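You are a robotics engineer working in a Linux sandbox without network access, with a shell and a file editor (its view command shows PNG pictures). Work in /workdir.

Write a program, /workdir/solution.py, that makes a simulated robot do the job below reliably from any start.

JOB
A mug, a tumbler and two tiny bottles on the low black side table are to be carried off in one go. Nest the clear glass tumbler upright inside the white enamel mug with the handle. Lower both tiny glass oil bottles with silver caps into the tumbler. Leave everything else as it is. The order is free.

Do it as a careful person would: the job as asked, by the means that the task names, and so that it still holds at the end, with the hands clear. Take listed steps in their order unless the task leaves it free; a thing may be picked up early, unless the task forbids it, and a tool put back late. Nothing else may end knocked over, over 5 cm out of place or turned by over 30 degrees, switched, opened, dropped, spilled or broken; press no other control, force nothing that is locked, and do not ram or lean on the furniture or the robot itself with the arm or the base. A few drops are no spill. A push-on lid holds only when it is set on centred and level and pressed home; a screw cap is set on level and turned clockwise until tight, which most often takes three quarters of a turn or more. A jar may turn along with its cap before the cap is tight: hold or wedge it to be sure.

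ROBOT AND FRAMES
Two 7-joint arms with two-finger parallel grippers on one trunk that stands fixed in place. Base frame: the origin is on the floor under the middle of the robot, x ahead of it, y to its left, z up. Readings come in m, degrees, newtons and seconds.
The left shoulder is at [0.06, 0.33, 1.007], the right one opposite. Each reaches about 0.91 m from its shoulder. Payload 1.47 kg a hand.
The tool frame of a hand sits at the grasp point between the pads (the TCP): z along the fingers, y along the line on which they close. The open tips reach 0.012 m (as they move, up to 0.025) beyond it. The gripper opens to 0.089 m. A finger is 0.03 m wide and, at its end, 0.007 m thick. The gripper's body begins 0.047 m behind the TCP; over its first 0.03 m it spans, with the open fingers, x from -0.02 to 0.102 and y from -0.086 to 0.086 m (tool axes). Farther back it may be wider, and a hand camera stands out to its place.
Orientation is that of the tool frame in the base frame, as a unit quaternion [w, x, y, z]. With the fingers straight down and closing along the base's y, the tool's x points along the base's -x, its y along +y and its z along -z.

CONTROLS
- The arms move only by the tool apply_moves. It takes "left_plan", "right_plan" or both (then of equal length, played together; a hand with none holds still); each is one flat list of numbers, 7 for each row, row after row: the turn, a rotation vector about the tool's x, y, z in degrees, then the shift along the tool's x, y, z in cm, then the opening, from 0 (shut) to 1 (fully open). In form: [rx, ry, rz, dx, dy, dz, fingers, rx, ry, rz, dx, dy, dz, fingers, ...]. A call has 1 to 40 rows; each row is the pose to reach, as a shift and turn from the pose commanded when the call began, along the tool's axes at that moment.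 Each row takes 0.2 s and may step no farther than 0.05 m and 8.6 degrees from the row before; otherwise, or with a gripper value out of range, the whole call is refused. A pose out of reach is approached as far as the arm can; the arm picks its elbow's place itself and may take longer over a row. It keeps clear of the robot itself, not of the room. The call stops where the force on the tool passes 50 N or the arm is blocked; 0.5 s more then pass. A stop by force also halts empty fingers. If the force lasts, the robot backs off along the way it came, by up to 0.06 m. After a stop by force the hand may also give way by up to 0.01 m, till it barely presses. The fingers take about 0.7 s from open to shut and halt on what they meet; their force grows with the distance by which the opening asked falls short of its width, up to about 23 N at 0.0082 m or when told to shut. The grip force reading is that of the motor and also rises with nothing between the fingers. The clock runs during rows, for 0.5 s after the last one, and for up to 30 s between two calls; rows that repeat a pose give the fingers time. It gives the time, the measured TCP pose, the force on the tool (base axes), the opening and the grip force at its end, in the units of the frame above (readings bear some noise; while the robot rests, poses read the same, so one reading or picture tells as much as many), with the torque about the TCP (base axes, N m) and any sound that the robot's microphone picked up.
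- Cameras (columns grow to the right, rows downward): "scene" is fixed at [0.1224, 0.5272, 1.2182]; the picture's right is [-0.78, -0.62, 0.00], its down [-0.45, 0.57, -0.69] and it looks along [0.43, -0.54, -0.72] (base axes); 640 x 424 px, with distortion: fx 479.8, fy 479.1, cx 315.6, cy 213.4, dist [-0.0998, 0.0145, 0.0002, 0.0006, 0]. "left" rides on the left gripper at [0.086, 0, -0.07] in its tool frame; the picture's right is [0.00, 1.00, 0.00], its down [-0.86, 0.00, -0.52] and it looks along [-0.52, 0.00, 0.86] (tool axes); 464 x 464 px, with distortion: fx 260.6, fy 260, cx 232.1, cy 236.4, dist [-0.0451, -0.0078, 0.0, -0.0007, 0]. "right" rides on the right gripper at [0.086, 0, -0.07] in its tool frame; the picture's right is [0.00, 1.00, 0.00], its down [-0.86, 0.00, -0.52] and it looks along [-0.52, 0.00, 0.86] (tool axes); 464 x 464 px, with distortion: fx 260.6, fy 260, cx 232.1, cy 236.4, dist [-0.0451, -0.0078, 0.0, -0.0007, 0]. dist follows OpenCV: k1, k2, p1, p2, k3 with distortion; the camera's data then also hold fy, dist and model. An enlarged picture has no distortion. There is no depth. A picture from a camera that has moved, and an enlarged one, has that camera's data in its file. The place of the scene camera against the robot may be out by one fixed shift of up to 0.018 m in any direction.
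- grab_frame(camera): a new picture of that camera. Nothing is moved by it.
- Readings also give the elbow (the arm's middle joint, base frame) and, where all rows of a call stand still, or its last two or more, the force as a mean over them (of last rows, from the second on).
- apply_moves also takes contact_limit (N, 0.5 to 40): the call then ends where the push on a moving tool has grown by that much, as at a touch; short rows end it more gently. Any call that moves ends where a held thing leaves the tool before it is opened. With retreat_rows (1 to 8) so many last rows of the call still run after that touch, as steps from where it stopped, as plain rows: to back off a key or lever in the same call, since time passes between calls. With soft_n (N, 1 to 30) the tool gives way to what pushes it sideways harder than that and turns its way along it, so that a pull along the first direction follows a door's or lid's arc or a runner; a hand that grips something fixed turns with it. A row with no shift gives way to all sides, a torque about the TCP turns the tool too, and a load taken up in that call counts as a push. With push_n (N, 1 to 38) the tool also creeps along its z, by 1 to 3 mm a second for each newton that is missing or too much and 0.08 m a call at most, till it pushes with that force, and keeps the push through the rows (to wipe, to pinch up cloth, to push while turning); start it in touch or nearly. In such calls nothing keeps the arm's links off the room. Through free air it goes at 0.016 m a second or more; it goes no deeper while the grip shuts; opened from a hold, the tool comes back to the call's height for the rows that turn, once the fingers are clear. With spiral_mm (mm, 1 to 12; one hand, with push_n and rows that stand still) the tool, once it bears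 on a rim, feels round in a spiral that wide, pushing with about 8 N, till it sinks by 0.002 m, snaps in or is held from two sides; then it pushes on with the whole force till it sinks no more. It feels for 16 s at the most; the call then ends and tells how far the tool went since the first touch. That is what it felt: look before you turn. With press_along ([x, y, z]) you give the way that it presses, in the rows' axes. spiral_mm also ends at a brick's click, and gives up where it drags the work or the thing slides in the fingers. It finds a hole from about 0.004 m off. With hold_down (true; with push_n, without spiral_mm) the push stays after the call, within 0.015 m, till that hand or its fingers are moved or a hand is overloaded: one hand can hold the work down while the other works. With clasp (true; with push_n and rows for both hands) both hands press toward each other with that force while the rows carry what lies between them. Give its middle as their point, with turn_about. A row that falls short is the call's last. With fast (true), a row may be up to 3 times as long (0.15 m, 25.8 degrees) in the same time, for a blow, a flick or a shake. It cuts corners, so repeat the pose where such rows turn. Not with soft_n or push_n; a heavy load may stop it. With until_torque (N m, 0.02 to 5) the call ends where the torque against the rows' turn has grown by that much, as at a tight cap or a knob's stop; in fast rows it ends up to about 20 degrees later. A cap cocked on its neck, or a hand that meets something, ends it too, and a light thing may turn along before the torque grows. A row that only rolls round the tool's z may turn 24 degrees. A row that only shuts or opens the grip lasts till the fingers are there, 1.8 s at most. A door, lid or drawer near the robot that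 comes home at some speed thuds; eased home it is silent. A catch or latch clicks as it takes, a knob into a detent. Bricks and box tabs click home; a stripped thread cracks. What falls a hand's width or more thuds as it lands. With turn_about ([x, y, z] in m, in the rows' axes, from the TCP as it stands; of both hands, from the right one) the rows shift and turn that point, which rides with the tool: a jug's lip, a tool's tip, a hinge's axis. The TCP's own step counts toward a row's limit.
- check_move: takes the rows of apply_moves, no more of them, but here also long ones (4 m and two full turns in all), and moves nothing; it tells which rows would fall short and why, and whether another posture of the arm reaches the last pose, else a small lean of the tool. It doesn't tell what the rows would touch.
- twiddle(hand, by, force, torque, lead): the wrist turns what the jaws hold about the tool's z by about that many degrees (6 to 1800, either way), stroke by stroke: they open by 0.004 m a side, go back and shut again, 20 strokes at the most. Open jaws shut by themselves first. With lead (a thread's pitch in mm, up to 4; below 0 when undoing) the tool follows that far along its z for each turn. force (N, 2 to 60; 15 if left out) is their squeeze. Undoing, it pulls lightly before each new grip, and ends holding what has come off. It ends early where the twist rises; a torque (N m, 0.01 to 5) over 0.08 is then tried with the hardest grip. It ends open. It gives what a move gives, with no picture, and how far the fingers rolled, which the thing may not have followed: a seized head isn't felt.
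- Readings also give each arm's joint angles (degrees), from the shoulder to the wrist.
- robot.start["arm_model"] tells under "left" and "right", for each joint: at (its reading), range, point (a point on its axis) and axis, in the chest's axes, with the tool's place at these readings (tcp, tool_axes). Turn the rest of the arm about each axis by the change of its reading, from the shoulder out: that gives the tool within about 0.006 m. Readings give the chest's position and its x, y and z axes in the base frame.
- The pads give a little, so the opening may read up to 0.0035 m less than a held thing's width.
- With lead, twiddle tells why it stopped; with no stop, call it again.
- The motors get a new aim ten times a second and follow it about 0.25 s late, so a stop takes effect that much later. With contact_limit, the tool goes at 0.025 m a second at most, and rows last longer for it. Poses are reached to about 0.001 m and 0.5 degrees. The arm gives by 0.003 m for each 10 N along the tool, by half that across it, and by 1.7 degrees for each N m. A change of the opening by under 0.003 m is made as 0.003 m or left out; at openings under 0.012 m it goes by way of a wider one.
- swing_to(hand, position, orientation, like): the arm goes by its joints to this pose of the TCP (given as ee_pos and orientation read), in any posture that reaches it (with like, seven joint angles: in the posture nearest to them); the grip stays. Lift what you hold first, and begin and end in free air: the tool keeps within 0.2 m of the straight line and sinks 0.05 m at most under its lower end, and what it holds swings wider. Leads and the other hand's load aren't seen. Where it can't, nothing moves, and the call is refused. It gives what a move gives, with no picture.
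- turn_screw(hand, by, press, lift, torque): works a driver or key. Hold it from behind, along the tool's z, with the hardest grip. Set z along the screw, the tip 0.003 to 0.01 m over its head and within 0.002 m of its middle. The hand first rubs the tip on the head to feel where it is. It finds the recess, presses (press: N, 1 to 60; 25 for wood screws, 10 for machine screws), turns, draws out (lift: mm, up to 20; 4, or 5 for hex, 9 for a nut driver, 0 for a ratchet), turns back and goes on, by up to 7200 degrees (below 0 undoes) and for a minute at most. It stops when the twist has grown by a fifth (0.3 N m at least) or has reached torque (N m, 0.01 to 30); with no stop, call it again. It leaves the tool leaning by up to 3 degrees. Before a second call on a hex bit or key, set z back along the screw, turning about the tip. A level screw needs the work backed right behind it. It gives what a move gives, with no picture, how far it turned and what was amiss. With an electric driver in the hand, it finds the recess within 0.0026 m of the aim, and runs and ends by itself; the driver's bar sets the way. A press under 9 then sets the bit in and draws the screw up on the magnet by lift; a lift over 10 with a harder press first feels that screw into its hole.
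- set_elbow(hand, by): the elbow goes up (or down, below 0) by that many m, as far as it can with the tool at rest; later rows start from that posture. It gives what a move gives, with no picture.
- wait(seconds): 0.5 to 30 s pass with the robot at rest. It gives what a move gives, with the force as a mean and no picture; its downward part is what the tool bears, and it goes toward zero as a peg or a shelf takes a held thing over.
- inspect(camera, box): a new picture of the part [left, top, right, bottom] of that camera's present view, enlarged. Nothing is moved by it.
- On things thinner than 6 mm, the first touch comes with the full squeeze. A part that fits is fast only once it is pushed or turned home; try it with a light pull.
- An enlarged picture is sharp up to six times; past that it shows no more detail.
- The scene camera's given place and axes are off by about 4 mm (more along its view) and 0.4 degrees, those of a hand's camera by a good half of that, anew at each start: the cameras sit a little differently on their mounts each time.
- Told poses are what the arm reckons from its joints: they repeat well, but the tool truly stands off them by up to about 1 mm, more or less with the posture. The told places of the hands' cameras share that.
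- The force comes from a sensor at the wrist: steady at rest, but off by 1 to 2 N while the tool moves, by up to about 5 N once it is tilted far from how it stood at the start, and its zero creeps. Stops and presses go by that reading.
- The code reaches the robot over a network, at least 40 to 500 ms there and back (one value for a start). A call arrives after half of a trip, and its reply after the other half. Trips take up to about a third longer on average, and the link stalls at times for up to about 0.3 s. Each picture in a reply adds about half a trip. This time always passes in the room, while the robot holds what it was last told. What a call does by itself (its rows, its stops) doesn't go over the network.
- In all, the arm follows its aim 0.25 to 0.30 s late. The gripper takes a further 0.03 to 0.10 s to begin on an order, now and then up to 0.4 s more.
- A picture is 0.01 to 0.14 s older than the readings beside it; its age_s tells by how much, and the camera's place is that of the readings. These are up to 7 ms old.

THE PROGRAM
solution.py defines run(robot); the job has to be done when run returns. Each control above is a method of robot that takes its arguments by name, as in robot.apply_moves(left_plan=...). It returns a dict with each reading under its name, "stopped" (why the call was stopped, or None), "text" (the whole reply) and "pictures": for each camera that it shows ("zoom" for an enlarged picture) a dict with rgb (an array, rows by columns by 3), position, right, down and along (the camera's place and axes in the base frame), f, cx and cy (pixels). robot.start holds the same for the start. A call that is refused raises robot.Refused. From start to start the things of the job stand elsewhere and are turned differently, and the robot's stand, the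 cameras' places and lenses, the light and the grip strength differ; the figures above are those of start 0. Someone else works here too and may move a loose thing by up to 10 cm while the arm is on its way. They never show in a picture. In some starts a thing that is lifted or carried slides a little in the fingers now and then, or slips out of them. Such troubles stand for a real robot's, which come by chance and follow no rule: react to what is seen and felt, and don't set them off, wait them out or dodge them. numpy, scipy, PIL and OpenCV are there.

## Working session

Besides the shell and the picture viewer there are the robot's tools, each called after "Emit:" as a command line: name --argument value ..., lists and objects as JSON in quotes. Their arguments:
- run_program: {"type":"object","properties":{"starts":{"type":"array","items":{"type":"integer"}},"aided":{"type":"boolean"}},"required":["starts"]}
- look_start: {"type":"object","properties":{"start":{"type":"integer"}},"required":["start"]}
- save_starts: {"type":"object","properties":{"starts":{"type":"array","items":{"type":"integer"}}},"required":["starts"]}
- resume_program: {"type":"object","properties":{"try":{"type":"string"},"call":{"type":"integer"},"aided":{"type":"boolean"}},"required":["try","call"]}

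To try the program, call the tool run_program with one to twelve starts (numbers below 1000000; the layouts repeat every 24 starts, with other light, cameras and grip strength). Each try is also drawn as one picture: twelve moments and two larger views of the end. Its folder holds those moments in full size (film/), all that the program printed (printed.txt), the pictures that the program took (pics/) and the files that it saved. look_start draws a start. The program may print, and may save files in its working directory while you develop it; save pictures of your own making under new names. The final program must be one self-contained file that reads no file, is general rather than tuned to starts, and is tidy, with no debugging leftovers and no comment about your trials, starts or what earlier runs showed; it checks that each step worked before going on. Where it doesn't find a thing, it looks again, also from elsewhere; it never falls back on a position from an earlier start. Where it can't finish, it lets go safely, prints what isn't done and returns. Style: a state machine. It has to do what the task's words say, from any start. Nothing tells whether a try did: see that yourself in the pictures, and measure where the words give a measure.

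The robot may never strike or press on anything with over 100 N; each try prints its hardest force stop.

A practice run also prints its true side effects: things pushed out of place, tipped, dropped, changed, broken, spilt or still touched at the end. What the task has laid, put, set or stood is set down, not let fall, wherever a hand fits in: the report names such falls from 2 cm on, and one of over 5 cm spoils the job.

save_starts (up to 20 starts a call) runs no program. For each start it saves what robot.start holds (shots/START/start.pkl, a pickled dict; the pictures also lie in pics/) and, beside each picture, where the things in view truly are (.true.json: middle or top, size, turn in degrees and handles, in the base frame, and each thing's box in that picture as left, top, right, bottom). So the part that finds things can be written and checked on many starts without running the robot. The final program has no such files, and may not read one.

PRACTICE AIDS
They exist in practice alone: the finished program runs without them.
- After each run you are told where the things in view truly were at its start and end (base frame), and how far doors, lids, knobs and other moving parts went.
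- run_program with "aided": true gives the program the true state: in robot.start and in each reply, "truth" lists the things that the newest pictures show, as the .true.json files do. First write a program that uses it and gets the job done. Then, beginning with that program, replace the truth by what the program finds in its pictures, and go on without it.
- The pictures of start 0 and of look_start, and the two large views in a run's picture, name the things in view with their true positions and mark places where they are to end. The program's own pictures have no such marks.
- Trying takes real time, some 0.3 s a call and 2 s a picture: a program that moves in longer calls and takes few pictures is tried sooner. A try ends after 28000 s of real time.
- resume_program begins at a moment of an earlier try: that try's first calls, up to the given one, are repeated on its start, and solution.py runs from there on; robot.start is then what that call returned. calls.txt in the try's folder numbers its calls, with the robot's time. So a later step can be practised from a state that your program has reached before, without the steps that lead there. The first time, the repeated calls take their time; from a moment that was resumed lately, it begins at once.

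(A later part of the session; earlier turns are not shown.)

```bash
cd /workdir; cat src/e_view.py src/f_table.py src/g_cues.py src/h_hand.py
```

```text
# ---------------------------------------------------------------- pictures

class View:
    """One picture from a hand's camera, with the pose that the tool had."""

    def __init__(self, picture, hand):
        self.rgb = np.asarray(picture["rgb"], np.float32)
        self.focal = np.array([picture["f"], picture.get("fy", picture["f"])])
        self.centre = np.array([picture["cx"], picture["cy"]])
        self.dist = np.array(picture.get("dist", np.zeros(5)), float)
        self.hand, self.tool = hand, hand.pose
        self.light = np.log(self.rgb.mean(2) + 12.0)
        self.visible = self._not_behind_gripper()

    @property
    def camera(self):
        return self.tool.carrying(self.hand.camera)

    def pixels(self, points):
        return self.project(self.camera.to_local(points))

    def project(self, local):
        depth = np.maximum(local[..., 2], 1e-3)
        x, y = local[..., 0] / depth, local[..., 1] / depth
        k1, k2, p1, p2, _ = self.dist
        r = np.minimum(x * x + y * y, 2.5)
        gain = 1 + k1 * r + k2 * r * r
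        bent = [x * gain + 2 * p1 * x * y + p2 * (r + 2 * x * x),
                y * gain + p1 * (r + 2 * y * y) + 2 * p2 * x * y]
        return np.stack(bent, -1) * self.focal + self.centre

    def _not_behind_gripper(self):
        mask = np.ones(self.light.shape, np.uint8)
        tip, half = tip_reach(self.hand.opening) + 0.002, self.hand.opening / 2
        parts = [[(x, y, z) for x in (-0.024, 0.026) for y in (-0.06, 0.06) for z in (-0.046, -0.08)]]
        finger = [(half - 0.002, tip), (half + 0.010, tip), (half + 0.012, tip - 0.035), (half - 0.002, tip - 0.06)]
        joint = [(half, tip - 0.036), (half + 0.018, tip - 0.036), (half + 0.042, tip - 0.066), (half, tip - 0.066)]
        parts += [[(x, side * y, z) for x in (-0.018, 0.018) for y, z in shape]
                  for shape in (finger, joint) for side in (-1, 1)]
        for part in parts:
            corners = np.clip(self.pixels(self.tool.to_base(part)), -4000, 4000).astype(np.int32)
            cv2.fillConvexPoly(mask, cv2.convexHull(corners), 0)
        return mask.astype(np.float32)

    def tint(self, *weights):
        """A weighted sum of the logarithms of red, green and blue."""
        return np.log(self.rgb + 12.0) @ np.float32(weights)

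    def sample(self, image, points):
        """An image's values at a grid of points, and 1 or 0 for whether those are in sight."""
        px = np.clip(self.pixels(points), -50, 5000)
        return read(image, px), np.float32(read(self.visible, px, cv2.BORDER_CONSTANT) > 0.99)

    def rings(self, image, patch, z, radii, count=48):
        """An image's values on circles round every cell of a patch at height z: for each radius an
        array (count, rows, columns), and lastly one that tells where the last circle is in sight."""
        values, seen = self.sample(image, patch.widened(max(radii)).at(z))
        values = cv2.GaussianBlur(values, (0, 0), 0.00025 / patch.cell)
        middle = (np.array(values.shape[::-1]) - 1) / 2
        steps = heading(np.arange(count) * 360 / count)[:, :2] / patch.cell

        def circle(layer, radius):
            return np.array([cv2.getRectSubPix(layer, patch.size, tuple(middle + radius * step)) for step in steps])

        return [circle(values, radius) for radius in radii] + [circle(seen, radii[-1])]


class Patch:
    """A level grid of points; pictures are resampled on it, so level circles look round."""

    def __init__(self, frame, low, high, cell):
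        self.frame, self.low, self.high, self.cell = frame, np.array(low, float), np.array(high, float), cell
        u, v = np.meshgrid(*(np.arange(a, b + cell / 2, cell) for a, b in zip(low, high)))
        self.flat = frame.to_base(np.stack([u, v, np.zeros_like(u)], -1))
        self.size = u.shape[::-1]

    @classmethod
    def around(cls, point, half, cell):
        return cls(Pose(at_height(point, 0), np.eye(3)), (-half, -half), (half, half), cell)

    def widened(self, by):
        by = (by // self.cell + 2) * self.cell
        return Patch(self.frame, self.low - by, self.high + by, self.cell)

    def at(self, z):
        return self.flat + z * UP

    def read(self, layer, points):
        """A map on this grid, read at a grid of points."""
        return read(layer, (self.frame.to_local(points)[..., :2] - self.low) / self.cell)

    def best(self, scores, z):
        """The highest value of a map on this grid, and its point at height z."""
        cell = np.unravel_index(scores.argmax(), scores.shape)
        return float(scores[cell]), self.flat[cell] + z * UP

    def peaks(self, scores, z, apart, count):
        """The same for several values that lie well apart, the highest first."""
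        found = [self.best(scores, z)]
        while len(found) < count:
            scores = np.where(flat_distance(self.flat, found[-1][1]) > apart, scores, -np.inf)
            found.append(self.best(scores, z))
        return found


def read(image, pixels, border=cv2.BORDER_REPLICATE):
    return cv2.remap(np.float32(image), np.float32(pixels), None, cv2.INTER_LINEAR, borderMode=border)


def squash(value, knee):
    """Limit a contrast to between -1 and 1, so that a few strong edges cannot outvote a whole shape."""
    return value / (np.abs(value) + knee)


def calibrate(hand, views):
    """Correct the camera's place on the hand so that the open fingers lie where its pictures show them."""
    lens = views[0]
    ends = np.concatenate([(FINGER_EDGES + [0, FULL_OPEN / 2, 0]) * [1, side, 1] for side in (1, -1)])
    ends[len(FINGER_EDGES):] = ends[len(FINGER_EDGES):, ::-1].copy()
    points = hand.camera.to_local(np.linspace(ends[:, 0], ends[:, 1], 9))
    along = unit(lens.project(points[-1]) - lens.project(points[0]))
    smooth = cv2.GaussianBlur(np.mean([view.rgb.mean(2) for view in views], 0), (0, 0), 1.0)
    outward = np.tile(along[:, ::-1] * [-1, 1], (len(points), 1))
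    cube = np.array(list(itertools.product(np.linspace(-1, 1, 21), repeat=3))) * [1, 1, 1.6]
    shift = np.zeros(3)
    for span in (0.008, 0.0012, 0.0003):
        shifts = shift + span * cube
        px = lens.project(points.reshape(-1, 3) - shifts[:, None])
        fit = squash(read(smooth, px + outward) - read(smooth, px - outward), 30).mean(1)
        shift = shifts[fit.argmax()]
    if fit.max() < 0.12:
        raise Trouble(f"the {hand.name} camera does not make out its fingers")
    hand.camera = Pose(hand.camera.to_base(shift), hand.camera.R)


# ---------------------------------------------------------------- finding the table

def table_maps(views, patch):
    """For each cell at the table's height: the two components of a sharp step toward lighter ground, and
    how much lighter than the dark table top it is. Views count the more, the steeper they look down."""
    points = patch.at(TABLE_TOP)
    total, weights = np.zeros_like(points) + [0, 0, 0.025], 0.05
    for view in views:
        light, seen = view.sample(view.light, points)
        weight = seen * unit(view.camera.p - points)[..., 2] ** 4
        if weight.max() > 0.13:
            slope = np.dstack(np.gradient(cv2.GaussianBlur(light, (0, 0), 1.0))[::-1])
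            slope /= np.linalg.norm(slope, axis=2, keepdims=True) + 0.05
            lighter = np.clip(2 * (light - np.percentile(light[weight > 0.13], 15)) - 0.3, 0, 1)
            total += weight[..., None] * np.dstack([slope - cv2.GaussianBlur(slope, (0, 0), 4.0), lighter])
            weights = weights + weight[..., None]
    return total / weights


def table_fits(views, guess, span, twists, cell):
    """Frames of the table (origin under its front left corner, x along its front) within `span` of a guess,
    each with how well it sets a dark top against lighter ground: (fit, frame), the best first."""
    (width, depth), band = TABLE_SIZE, 0.048
    border = span + band + np.radians(twists.max()) * (0.6 + span)
    ground = Patch(guess, (-border, -border), (width + border, depth + border), cell)
    maps, size = table_maps(views, ground), round(2 * span / cell) + 1

    def mean(layer, x, y, across, deep):
        """For each place of the corner, the mean of a layer over a rectangle in the table's frame."""
        means = cv2.blur(layer, (int(across / cell) + 1, int(deep / cell) + 1), anchor=(0, 0))
        return means[round((y + band) / cell):, round((x + band) / cell):][:size, :size]

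    fits = []
    for twist in twists:
        spin = turn(UP, twist)
        corners = Patch(Pose(guess.p, spin @ guess.R), (-span, -span), (span, span), cell)
        area = Patch(corners.frame, corners.low - band, corners.high + TABLE_SIZE + band, cell)
        rightward, backward, lighter = cv2.split(ground.read(maps, area.flat) @ np.float32(spin))
        front, rear = 0.7 * width, 0.4 * width      # as far as these edges stand free
        edges = mean(backward, 0, depth, rear, 0) / 2 - mean(backward, 0, 0, front, 0) - mean(rightward, 0, 0, 0, depth)
        bands = (mean(lighter, 0, -band, front, band) - mean(lighter, 0, 0, front, band)
                 + mean(lighter, -band, 0, band, depth) - mean(lighter, 0, 0, band, depth)
                 + (mean(lighter, 0, depth, rear, band) - mean(lighter, 0, depth - band, rear, band)) / 2)
        fit = edges + (bands - mean(lighter, 0, 0, width, depth / 2)) / 2
        fits += [(value, Pose(corner, corners.frame.R)) for value, corner in corners.peaks(fit, 0, 0.06, 2)]
    return sorted(fits, key=lambda pair: -pair[0])


# ---------------------------------------------------------------- what the things look like
# Each cue tells, for the cells of a patch, how much a view looks like a thing's mark at height z.

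def blue_rim(view, patch, z):
    inner, on, outer, seen = view.rings(view.tint(-0.5, -0.5, 1), patch, z, (0.040, 0.043, 0.046))
    return (seen * squash(on - (inner + outer) / 2 - 0.3 * np.abs(inner - outer), 0.08)).mean(0)


def glass_line(view, patch, z):
    """From afar, the tumbler's rim is one dark line."""
    inner, on, outer, seen = view.rings(view.light, patch, z, (0.0367, 0.0397, 0.0427))
    return (seen * squash((inner + outer) / 2 - on - 0.15 * np.abs(inner - outer), 0.03)).mean(0)


def glass_edges(view, patch, z):
    """From near, the rim shows both edges of the wall."""
    *circles, seen = view.rings(view.light, patch, z, (0.0371, 0.0379, 0.0397, 0.0405))
    return (seen * squash(np.abs(np.subtract(circles[::2], circles[1::2])), 0.06)).mean((0, 1))


def cap_spot(view, patch, z):
    """From afar, a cap is a light spot with little else that is light around it."""
    *circles, seen = view.rings(view.light, patch, z, (0.0038, 0.010, 0.015), 16)
    inner, middle, outer = np.sort(circles, 1)
    return seen.min(0) * np.maximum(squash(inner[1] - np.maximum(middle[-6], outer[-2]), 0.3), 0)


def cap_edge(view, patch, z):
    inner, outer, seen = view.rings(view.light, patch, z, (0.0059, 0.0075))
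    return (seen * squash(inner - outer, 0.5)).mean(0)


def wooden_knob(view, patch, z):
    tan = view.tint(1.5, 0, -1)
    inner, outer, _ = view.rings(tan, patch, z, (0.005, 0.02), 12)
    spot = np.maximum(squash(inner.min(0) - np.sort(outer, 0)[-4], 0.3), 0) - 0.15
    return cv2.GaussianBlur(spot * view.sample(tan, patch.at(z))[1], (0, 0), 0.003 / patch.cell)


def lighter_than_table(views, patch, z):
    """For each view, how much lighter than the table top it is toward the cells at height z (NaN out of sight)."""
    layers = []
    for view in views:
        top, in_sight = view.sample(view.light, patch.at(TABLE_TOP))
        if in_sight.any():
            light, seen = view.sample(view.light, patch.at(z))
            layers.append(np.where(seen > 0, light - np.percentile(top[in_sight > 0], 30), np.nan))
    return np.array(layers)


def white_column(views, patch, heights):
    """How much of the vertical over each cell is light from every side."""
    layers = np.clip([lighter_than_table(views, patch, z) / 0.7 for z in heights], 0, 1)
    share = (np.nansum(layers, 1) / (np.isfinite(layers).sum(1) + 0.5)).mean(0)
    return cv2.GaussianBlur(share ** 4, (0, 0), 0.008 / patch.cell)


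# ---------------------------------------------------------------- moving one hand

CREEP_STEP = 0.0007
LIGHT_TOUCH = 0.6       # newtons


class Hand:
    """One arm with its gripper and camera: the latest readings and the plain moves."""

    def __init__(self, name, robot, readings):
        self.name, self.robot, self.readings = name, robot, readings
        chest = Pose(np.array(readings["chest position"]), np.array(readings["chest axes"]).T)
        self.arm = Arm(readings["arm_model"][name], chest)
        self.asked = self.opening
        picture, tool = readings["pictures"][name], self.pose
        axes = Rotation.from_matrix(np.stack([picture[axis] for axis in ("right", "down", "along")], 1)).as_matrix()
        self.camera = Pose(tool.to_local(picture["position"]), tool.R.T @ axes)     # in the tool's frame
        self.first_view = View(picture, self)
        self.load = None

    @property
    def pose(self):
        quaternion = np.roll(self.readings[self.name + "_orientation"], -1)
        return Pose(np.array(self.readings[self.name + "_ee_pos"]), Rotation.from_quat(quaternion).as_matrix())

    @property
    def joints(self):
        return np.radians(self.readings[self.name + "_joint angles"])

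    @property
    def opening(self):
        return self.readings[self.name + "_opening"]

    def call(self, control, **arguments):
        try:
            reply = control(**arguments)
        except self.robot.Refused as refusal:
            raise Trouble(f"the robot refused a move: {refusal}") from None
        self.readings.update(reply)
        return reply

    def follow(self, poses, **limits):
        """Play the poses as rows. Returns why the robot stopped short, or None."""
        fingers = float(np.clip(self.asked / FULL_OPEN, 0, 1))
        for first in range(0, len(poses), 40):
            here, rows = self.pose, []
            for pose in poses[first:first + 40]:
                spin = Rotation.from_matrix(here.R.T @ pose.R).as_rotvec(degrees=True)
                rows += [*spin.tolist(), *(100 * here.to_local(pose.p)).tolist(), fingers]
            stopped = self.call(self.robot.apply_moves, **{self.name + "_plan": rows}, **limits)["stopped"]
            if self.load and ("left the tool" in (stopped or "") or self.opening < self.load.opening - 0.004):
                lost, self.load = self.load, None
                raise Trouble(f"the {lost.thing.name} slipped out of the fingers")
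            if stopped:
                return stopped
        return None

    def travel(self, poses):
        """Go through poses in free air."""
        stopped = self.follow(poses)
        if stopped:
            raise Trouble(f"the {self.name} hand was stopped: {stopped}")

    def move(self, goal, step=0.02):
        self.travel(poses_between(self.pose, goal, step, 7))

    def settle(self, goal):
        """Go to a pose and take out what is left of the error."""
        for _ in range(3):
            self.move(goal)
            if np.linalg.norm(self.pose.p - goal.p) < 0.0005:
                break

    def feel(self, goal, step, newtons):
        """Go straight toward a pose until something is touched; tells whether it was. A moving
        tool reads stray forces, so a stop only counts if it comes again at the same place."""
        stops = []
        while self.follow(poses_between(self.pose, goal, step, 2), contact_limit=newtons):
            if any(np.linalg.norm(self.pose.p - stop) < 0.002 for stop in stops):
                return True
            stops.append(self.pose.p)
        return False

    def weigh(self, sink=0.0):
        """Sink a little, stand still and tell the mean upward force on the tool."""
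        self.travel([self.pose.shifted(-sink * UP)] * 3)
        return self.readings[self.name + "_mean force"][2]

    def creep(self, lowest, free):
        """Sink in tiny steps to a height, or to the lightest touch; tells whether there was one.
        `free` is what the tool weighs in the air."""
        for _ in range(round((self.pose.p[2] - lowest) / CREEP_STEP)):
            if self.weigh(CREEP_STEP) > free + LIGHT_TOUCH:
                return True
        return False

    def swing(self, joints):
        goal = self.arm.pose(joints)
        stopped = self.call(self.robot.swing_to, hand=self.name, position=goal.p.tolist(),
                            orientation=np.roll(Rotation.from_matrix(goal.R).as_quat(), 1).tolist(),
                            like=np.degrees(joints).tolist())["stopped"]
        if stopped:
            raise Trouble(f"the {self.name} arm was stopped: {stopped}")

    def set_fingers(self, opening):
        if abs(opening - self.asked) > 0.001:
            self.asked = opening
            self.travel([self.pose] * 2)

    def wide_view(self):
        return View(self.call(self.robot.grab_frame, camera=self.name)["pictures"][self.name], self)

    def close_view(self, point, half):
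        """An enlarged picture of what lies within `half` of a point."""
        lens, local = self.first_view, self.pose.carrying(self.camera).to_local(point)
        size = np.array(lens.light.shape[::-1])
        reach = np.clip(half * lens.focal[0] * np.linalg.norm(local) / local[2] ** 2, size[0] / 12, size.min() / 2)
        middle = np.clip(lens.project(local), reach, size - reach)
        box = np.concatenate([middle - reach, middle + reach]).round().astype(int).tolist()
        return View(self.call(self.robot.inspect, camera=self.name, box=box)["pictures"]["zoom"], self)
```

```bash
cd /workdir; cat src/i_plan.py; cat dev/wrap/z_dev.py; cat dev/data2.py; cat dev/u7.py; ls runs runs/018_start135; ls dev
```

```text
# ---------------------------------------------------------------- planning

class Planner:
    """Finds postures and ways for a hand that keep clear of the room and of the other arm.
    A `shape` is the list of spheres on the tool; `ignore` names things that it may touch."""

    def __init__(self, room):
        self.room = room
        self.random = np.random.default_rng(0)

    def gaps(self, hand, joints, shape, ignore=(), other=None):
        """For each posture, the least distance to the room and, if it is given, to the other arm."""
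        centres, radii = hand.arm.spheres(joints, shape)
        distance = self.room.distance(centres, ignore)
        if other:
            theirs, sizes = other.arm.spheres(other.joints[None], hand_spheres(other.opening))
            for centre, size in zip(theirs[0][sizes > 0.011], sizes[sizes > 0.011]):
                distance = np.minimum(distance, np.linalg.norm(centres - centre, axis=-1) - size - 0.03)
        return (distance - radii).min(1)

    def postures(self, hand, p, R, shape, ignore=(), swivel=0.0):
        """Elbow-up postures for the poses p, R with the third joint at `swivel`, and their gaps
        (-inf where a pose is out of reach)."""
        arm = hand.arm
        seeds = np.tile([0.0, 1.0, swivel, 1.9, 0, 0.2, 0], (len(p), 1))
        now, wanted = (tcp - 0.25 * axes[:, :, 2] - arm.shoulder for tcp, axes in (arm.forward(seeds), (p, R)))
        seeds[:, 0] = (np.arctan2(wanted[:, 1], wanted[:, 0]) - np.arctan2(now[:, 1], now[:, 0])) * arm.axes[0][2]
        spin = Rotation.from_matrix(arm.forward(seeds)[1].transpose(0, 2, 1) @ R).as_quat(canonical=True)
        seeds[:, 6] = 2 * np.arctan2(spin[:, 2], spin[:, 3]) * np.sign(arm.axes[6] @ arm.tool[:, 2])
        joints, reached = arm.solve(p, R, seeds, held=2)
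        gap = np.full(len(p), -np.inf)
        gap[reached] = self.gaps(hand, joints[reached], shape, ignore)
        return joints, gap

    def straight(self, hand, joints, shift, shape, ignore):
        """Shift the tool from each posture. Returns the postures at the end, the least gaps on the
        way and the gaps at the end."""
        p, R = hand.arm.forward(joints)
        least = np.full(len(p), np.inf)
        for share in (1 / 3, 2 / 3, 1):
            joints, reached = hand.arm.solve(p + share * shift, R, joints, held=2)
            last = np.where(reached, self.gaps(hand, joints, shape, ignore), -np.inf)
            least = np.minimum(least, last)
        return joints, least, last

    def ways_out(self, hand, joints, shape, ignore=()):
        """From each posture, the best straight shift into air free enough for a swing. Returns the
        postures at the ends and the least gaps on the ways (-inf where there is none)."""
        ends, gap, merit = joints.copy(), np.full(len(joints), -np.inf), np.full(len(joints), -np.inf)
        for shift in 0.07 * np.vstack([UP, UP + heading(np.arange(0, 360, 45.0))]):
            todo = np.flatnonzero(merit < 1.5 * SWING_GAP)
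            if len(todo):
                there, least, last = self.straight(hand, joints[todo], shift, shape, ignore)
                rating = np.where(last > SWING_GAP, least + 0.1 * last, -np.inf)
                better = rating > merit[todo]
                chosen = todo[better]
                ends[chosen], gap[chosen], merit[chosen] = there[better], least[better], rating[better]
        return ends, gap

    def approaches(self, hand, poses, shape, ignore=(), swivel=0.0):
        """Rate the ways to the poses from free air; each ends along the fingers. Returns their
        merits (-inf where there is none) and the postures in which they begin."""
        p, R = np.array([pose.p for pose in poses]), np.array([pose.R for pose in poses])
        joints, gap = self.postures(hand, p, R, shape, ignore, swivel)
        strain = (np.maximum(hand.arm.stretch(joints) - 0.62, 0) / 5
                  + np.maximum(np.abs(joints[:, [4, 6]]) - np.radians([90, 110]), 0).sum(1) / 100)
        live = np.flatnonzero(gap > LEAST_GAP)
        if len(live):
            behind, near, _ = self.straight(hand, joints[live], -LOOK_BACK * R[live, :, 2], shape, ignore)
            joints[live], far = self.ways_out(hand, behind, shape, ignore)
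            gap[live] = np.minimum(gap[live], np.minimum(near, far))
        return np.where(gap > LEAST_GAP, np.minimum(gap, SWING_GAP) - strain, -np.inf), joints

    def swing_way(self, hand, goal, other):
        """Postures that take the empty hand to `goal` along straight lines in joint space, or None."""
        start, shape = hand.joints, hand_spheres(hand.opening)

        def least_gap(a, b, steps=24):
            joints = (a + (b - a) * np.linspace(0, 1, steps)[:, None, None]).reshape(-1, 7)
            return self.gaps(hand, joints, shape, other=other).reshape(steps, -1).min(0)

        needed = min(SWING_GAP, least_gap(start, goal, 2)[0] - 0.002)
        if least_gap(start, goal)[0] > needed:
            return [goal]
        for spread in (0.15, 0.25, 0.4, 0.4, 0.6, 0.6):
            vias = start + (goal - start) * self.random.random((150, 1))
            vias += spread * self.random.normal(size=vias.shape) * [1, 1, 0.3, 1, 0.3, 0.7, 1]
            vias = np.clip(vias, hand.arm.low + 0.2, hand.arm.high - 0.2)
            roomy = (hand.arm.stretch(vias) < MOST_STRETCH) & (least_gap(vias, vias, 1) > 1.5 * SWING_GAP)
            firsts, seconds = (vias[roomy & (least_gap(end, vias) > needed)] for end in (start, goal))
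            ways = np.array([(start, a, b, goal) for a in firsts for b in seconds])
            if len(ways):
                length = np.linalg.norm(np.diff(ways, axis=1), axis=2).sum(1)
                ways = ways[np.argsort(length)[::1 + len(ways) // 200]]
                clear = ways[least_gap(ways[:, 1], ways[:, 2]) > needed]
                if len(clear):
                    return list(clear[0, 1:])
        return None

    def margins(self, hand, joints, gap):
        """The gaps, but no more than what is left of the arm's reach."""
        return np.minimum(gap, MOST_STRETCH - hand.arm.stretch(joints) + LEAST_GAP)

    def follow(self, hand, joints, poses, shape, ignore):
        """The least margin that the arm keeps on its way from this posture through the poses."""
        way = [joints]
        for pose in poses:
            solved, reached = hand.arm.solve(pose.p[None], pose.R[None], way[-1][None], held=2)
            if not reached[0]:
                return -np.inf
            way.append(solved[0])
        way = np.array(way[1:])
        return self.margins(hand, way, self.gaps(hand, way, shape, ignore)).min()

    def level_way(self, hand, start, joints, goals, merits, shape, ignore):
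        """A way over the table to one of the goals that only shifts level and turns about the
        vertical, so that what is held stays upright. Returns its poses and its least margin."""
        cell, spins = 0.0125, np.arange(-SPINS, SPINS + 1, 15.0)
        table = self.room.table
        ends = table.to_local([pose.p for pose in [start, *goals]])
        xs, ys = (np.arange(ends[0, k] % cell, ends[:, k].max() + 0.05, cell) for k in (0, 1))
        S, X, Y = np.meshgrid(spins, xs[xs > ends[:, 0].min() - 0.05], ys, indexing="ij")
        p = table.to_base(np.column_stack([X.ravel(), Y.ravel(), np.full(X.size, ends[0, 2])]))
        R = Rotation.from_rotvec(S.reshape(-1, 1) * UP, degrees=True).as_matrix() @ start.R
        postures, gap = self.postures(hand, p, R, shape, ignore, joints[2])
        gap = np.minimum(self.margins(hand, postures, gap), self.room.from_edge(p + R @ shape[-1, :3]) - 0.018)

        def node(pose):
            spin = bearing((pose.R @ start.R.T)[:, 0])
            return np.argmin(flat_distance(p, pose.p) + np.abs(S.ravel() - spin))

        first = node(start)
        gap[first] = max(gap[first], LEAST_GAP)
        graph = grid_graph(S.shape, 1 + (0.015 / np.clip(gap, 1e-4, 0.03)) ** 2, gap > 0, postures)
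        cost, before = dijkstra(graph, directed=False, indices=first, return_predecessors=True)
        rating = merits - 2e-5 * cost[[node(goal) for goal in goals]]
        for k in np.argsort(-rating)[:min(4, np.isfinite(rating).sum())]:
            nodes = [node(goals[k])]
            while nodes[0] != first:
                nodes.insert(0, before[nodes[0]])
            track = ndimage.convolve1d(np.column_stack([p[nodes], S.ravel()[nodes]]), [0.15, 0.7, 0.15], axis=0)
            way = [start]
            for pose in [Pose(row[:3], turn(UP, row[3]) @ start.R) for row in track[1:-1]] + [goals[k]]:
                way += poses_between(way[-1], pose, 0.022, 7.6)
            margin = self.follow(hand, joints, way[1:], shape, ignore)
            if margin > 0:
                return way[1:], margin
        return None, -np.inf


def grid_graph(size, toll, free, postures):
    """The graph that joins the free cells of a 3-D grid to neighbours with a like posture."""
    index = np.arange(len(toll)).reshape(size)
    edges = []
    for step in itertools.product((-1, 0, 1), repeat=3):
        if step > (0, 0, 0):
            a, b = (index[tuple(slice(max(-way * d, 0), n - max(way * d, 0)) for d, n in zip(step, size))].ravel()
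                    for way in (1, -1))
            change = np.abs(postures[a] - postures[b]).max(1)
            keep = free[a] & free[b] & (change < 0.6)
            weight = (np.linalg.norm(step) + change) * (toll[a] + toll[b])
            edges.append((weight[keep], a[keep], b[keep]))
    weight, a, b = map(np.concatenate, zip(*edges))
    return coo_matrix((weight, (a, b)), (len(toll), len(toll))).tocsr()




# ---- development only
import pickle
KNOWN, LOG, NOW = {}, [], {}


def _absorb(readings):
    for t in readings.get("truth", []):
        n = t["name"]
        if n == "small oil bottle":
            n = "tall bottle" if max(t["size"]) > 0.03 else "short bottle"
        n = {"enamel mug": "mug", "hand cream tube": "tube", "wire head massager": "massager"}.get(n, n)
        if "foot_top_z" in t and n in ("mug", "tumbler", "tall bottle", "short bottle", "tube", "massager"):
            c = np.array([*t["centre"][:2], t["foot_top_z"][0]])
            if n == "mug":
                c = c - 0.016 * heading(t["yaw"])
            KNOWN[n] = (c, t["tilt"], t["yaw"])
    readings["truth"] = []


def _err(thing):
    if thing.foot is None:
        return f"{thing.name} None"
    if thing.name not in KNOWN:
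        return f"{thing.name} {thing.foot.round(3)}"
    c, tilt, _ = KNOWN[thing.name]
    return f"{thing.name} {(1000 * (thing.foot - c)).round().astype(int)}" + (f" TILT {tilt}" if 4 < tilt < 175 else "")


def _wrap(cls, name, after=None, before=None):
    f = getattr(cls, name)

    def g(self, *a, **k):
        if before:
            before(self, *a)
        r = None
        try:
            r = f(self, *a, **k)
            return r
        finally:
            if after:
                after(self, r, *a)
    g.__name__ = name
    setattr(cls, name, g)


def _note(v, r, picture, hand):
    _absorb(hand.readings)
    LOG.append(dict(kind=NOW.get("state"), thing=NOW.get("thing"), expected=NOW.get("expected"), hand=hand.name, rgb=v.rgb.astype(np.uint8), tool=(v.tool.p, v.tool.R),
                    told=(v.camera.p, v.camera.R), focal=v.focal, centre=v.centre, dist=v.dist, visible=v.visible > 0, known=dict(KNOWN), clock=hand.readings["clock"], loaded=bool(getattr(hand, "load", None))))


def _state(name):
    def before(job, *a):
        NOW.update(state=name, thing=None)
    return before


_wrap(View, "__init__", _note)
_wrap(Hand, "call", lambda h, r, *a: _absorb(h.readings))
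for _n in "orient survey choose check leave approach grip carry seek seat stand lower recover give_up".split():
    _wrap(Job, _n, before=_state(_n))
_wrap(Job, "choose", lambda j, r: r and r.__name__ == "approach" and print(f"[{j.hand.readings['clock']:.0f}] plan", j.transfer.thing.name, j.transfer.finish.__name__, j.hand.name, round(j.transfer.margin, 4),
      round(bearing(j.transfer.grasp.R[:, 0]) + 45), round(np.degrees(np.arccos(-j.transfer.grasp.R[2, 2]))), np.degrees(j.transfer.posture).round().astype(int)))
_wrap(Job, "let_go", before=lambda j, *a: print("   let go", j.hand.load.thing.name, j.room.table.to_local(j.hand.pose.to_base(j.hand.load.offset)).round(4), "true", j.hand.load.thing.name in KNOWN and j.room.table.to_local(KNOWN[j.hand.load.thing.name][0]).round(4)))
_wrap(Sight, "find_things", lambda s, r, *a: print("   survey", *[_err(t) for t in s.room.things]))
_wrap(Sight, "find_table", lambda s, r, *a: s.room.table and print("   table", s.room.table.p.round(3), round(bearing(s.room.table.R[:, 0]), 1)))
_wrap(Sight, "confirm", lambda s, r, h, t: print("   confirm", r, _err(t)), lambda s, h, t: NOW.update(thing=t.name, expected=t.foot))
_wrap(Sight, "find_mug_again", lambda s, r, h: print("   mug again", r, _err(s.mug)))
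_wrap(Sight, "look_into", lambda s, r, h: print("   into", *[_err(t) for t in s.bottles], r and [b.name for b in r]))
_wrap(Job, "run", lambda j, r: pickle.dump(LOG, open("log.pkl", "wb")))
_TR = []
_wrap(Hand, "weigh", lambda h, r, *a: _TR.append(f"{1000 * h.pose.p[2]:.1f}:{r or 0:.1f}"))


def _crept(h, r, *a):
    if NOW["state"] == "seat":
        t, m = KNOWN.get("tumbler"), KNOWN.get("mug")
        print("   creep", r, "tool yaw", round(bearing(h.pose.R[:, 0])), "foot", round(h.pose.to_base(h.load.offset)[2], 4), t and (t[0][2], (1000 * (t[0] - m[0])[:2]).round(1), t[1], t[2], m[2]), *_TR[:1], "..", *_TR[-4:])
    _TR.clear()


_wrap(Hand, "creep", _crept)
_print = print


def print(*a):
    with open("dev.txt", "a") as f:
        _print(*a, file=f)
    if not str(a[0]).startswith(("   ", "[")) or "TILT" in str(a[-1]):
        _print(*a)
import glob,pickle,numpy as np,cv2,time,sys
from lib import *
load_src(globals(),'j')
RUNS=sorted(glob.glob('/workdir/runs/01[45]_start*'))
class H:
    def __init__(s,name): s.name=name;s.load=None
def views_of(r):
    hands={n:H(n) for n in('left','right')};V=[]
    for e in pickle.load(open(r+'/log.pkl','rb')):
        v=View.__new__(View);h=hands[e['hand']]
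        v.rgb=e['rgb'].astype(np.float32);v.tool=Pose(*e['tool']);v.focal=e['focal'];v.centre=e['centre'];v.dist=e['dist']
        if not hasattr(h,'camera'): h.camera=Pose(v.tool.to_local(e['told'][0]),v.tool.R.T@e['told'][1])
        v.hand=h;v.light=np.log(v.rgb.mean(2)+12.0);v.visible=e['visible'].astype(np.float32);v.e=e;V.append(v)
    return V,hands
def calibrated(r):
    V,hands=views_of(r)
    for h in hands.values(): calibrate(h,[v for v in V[:10] if v.hand is h])
    return V,hands
def true_table(e):
    R=turn(UP,-45);return Pose(at_height(e['known']['mug'][0],0)-R@[0.085,0.258,0],R)
from data2 import *
for r in RUNS:
    V,hands=views_of(r);kn=V[9].e['known'];t=time.time()
    for h,v in zip(hands.values(),V): h.first_view=v
    room=Room(None,the_things());S=Sight(list(hands.values()),room)
    S.find_table(V[2:4]+V[8:9]);S.find_things(V[4:8]+V[9:10]);T=true_table(V[9].e)
    kn=dict(kn,tube=[T.to_base([.35,.098,.45])],massager=[T.to_base([.496,.213,.45])])
    sp=np.array([room.on_table(*p) for p in((.127,.118),(.127,.16),(.25,.1),(.3,.18))])
    print(r[-7:],*[f"{t.name[:5]} {(1000*(t.foot-kn[t.name][0])).round().astype(int)}" for t in room.things],S.bare_around(sp).round(3),round(time.time()-t,1))
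runs:
003_start13
004_start13
005_start13
006_start13
007_start13
008_start0
009_start1
010_start1
010_start10
010_start3
010_start9
011_start9
012_start9
013_start0
013_start3
013_start5
013_start9
014_start0
014_start21
014_start3
014_start9
015_start10
015_start11
015_start14
015_start19
015_start2
015_start23
015_start4
015_start6
016_start101
016_start105
016_start106
016_start99
017_start99
018_start120
018_start121
018_start126
018_start127
018_start128
018_start129
018_start132
018_start134
018_start135
018_start137
018_start138
018_start140

runs/018_start135:
calls.txt
dev.txt
film
film.png
log.pkl
pics
printed.txt
solution.py
b1.py
big.jpg
big.py
build.py
c1.py
d1.py
d2.py
data.py
data2.py
e1.py
e2.py
e3.py
e4.py
f1.py
f2.py
f3.py
fake.py
lib.py
m_left_0.jpg
m_left_12.jpg
m_right_0.jpg
m_right_12.jpg
m_scene_0.jpg
m_scene_12.jpg
mc.py
mc2.py
mc3.py
mc4.py
mkM.py
mont.py
o1.py
o1.txt
o2.txt
ortho.png
ortho.py
p1.py
r2.py
r3.py
ring.py
sheet.jpg
sheet.py
stub
sub.py
t.jpg
t.png
t1.py
t10.py
t2.py
t3.py
t4.py
t5.py
t6.py
t7.py
t8.py
t9.py
tab.py
u1.py
u2.py
u3.py
u4.py
u5.py
u6.py
u7.py
w1.py
w2.py
w3.py
w4.py
w5.py
wire.py
wrap
xbase.py
xcore.py
```

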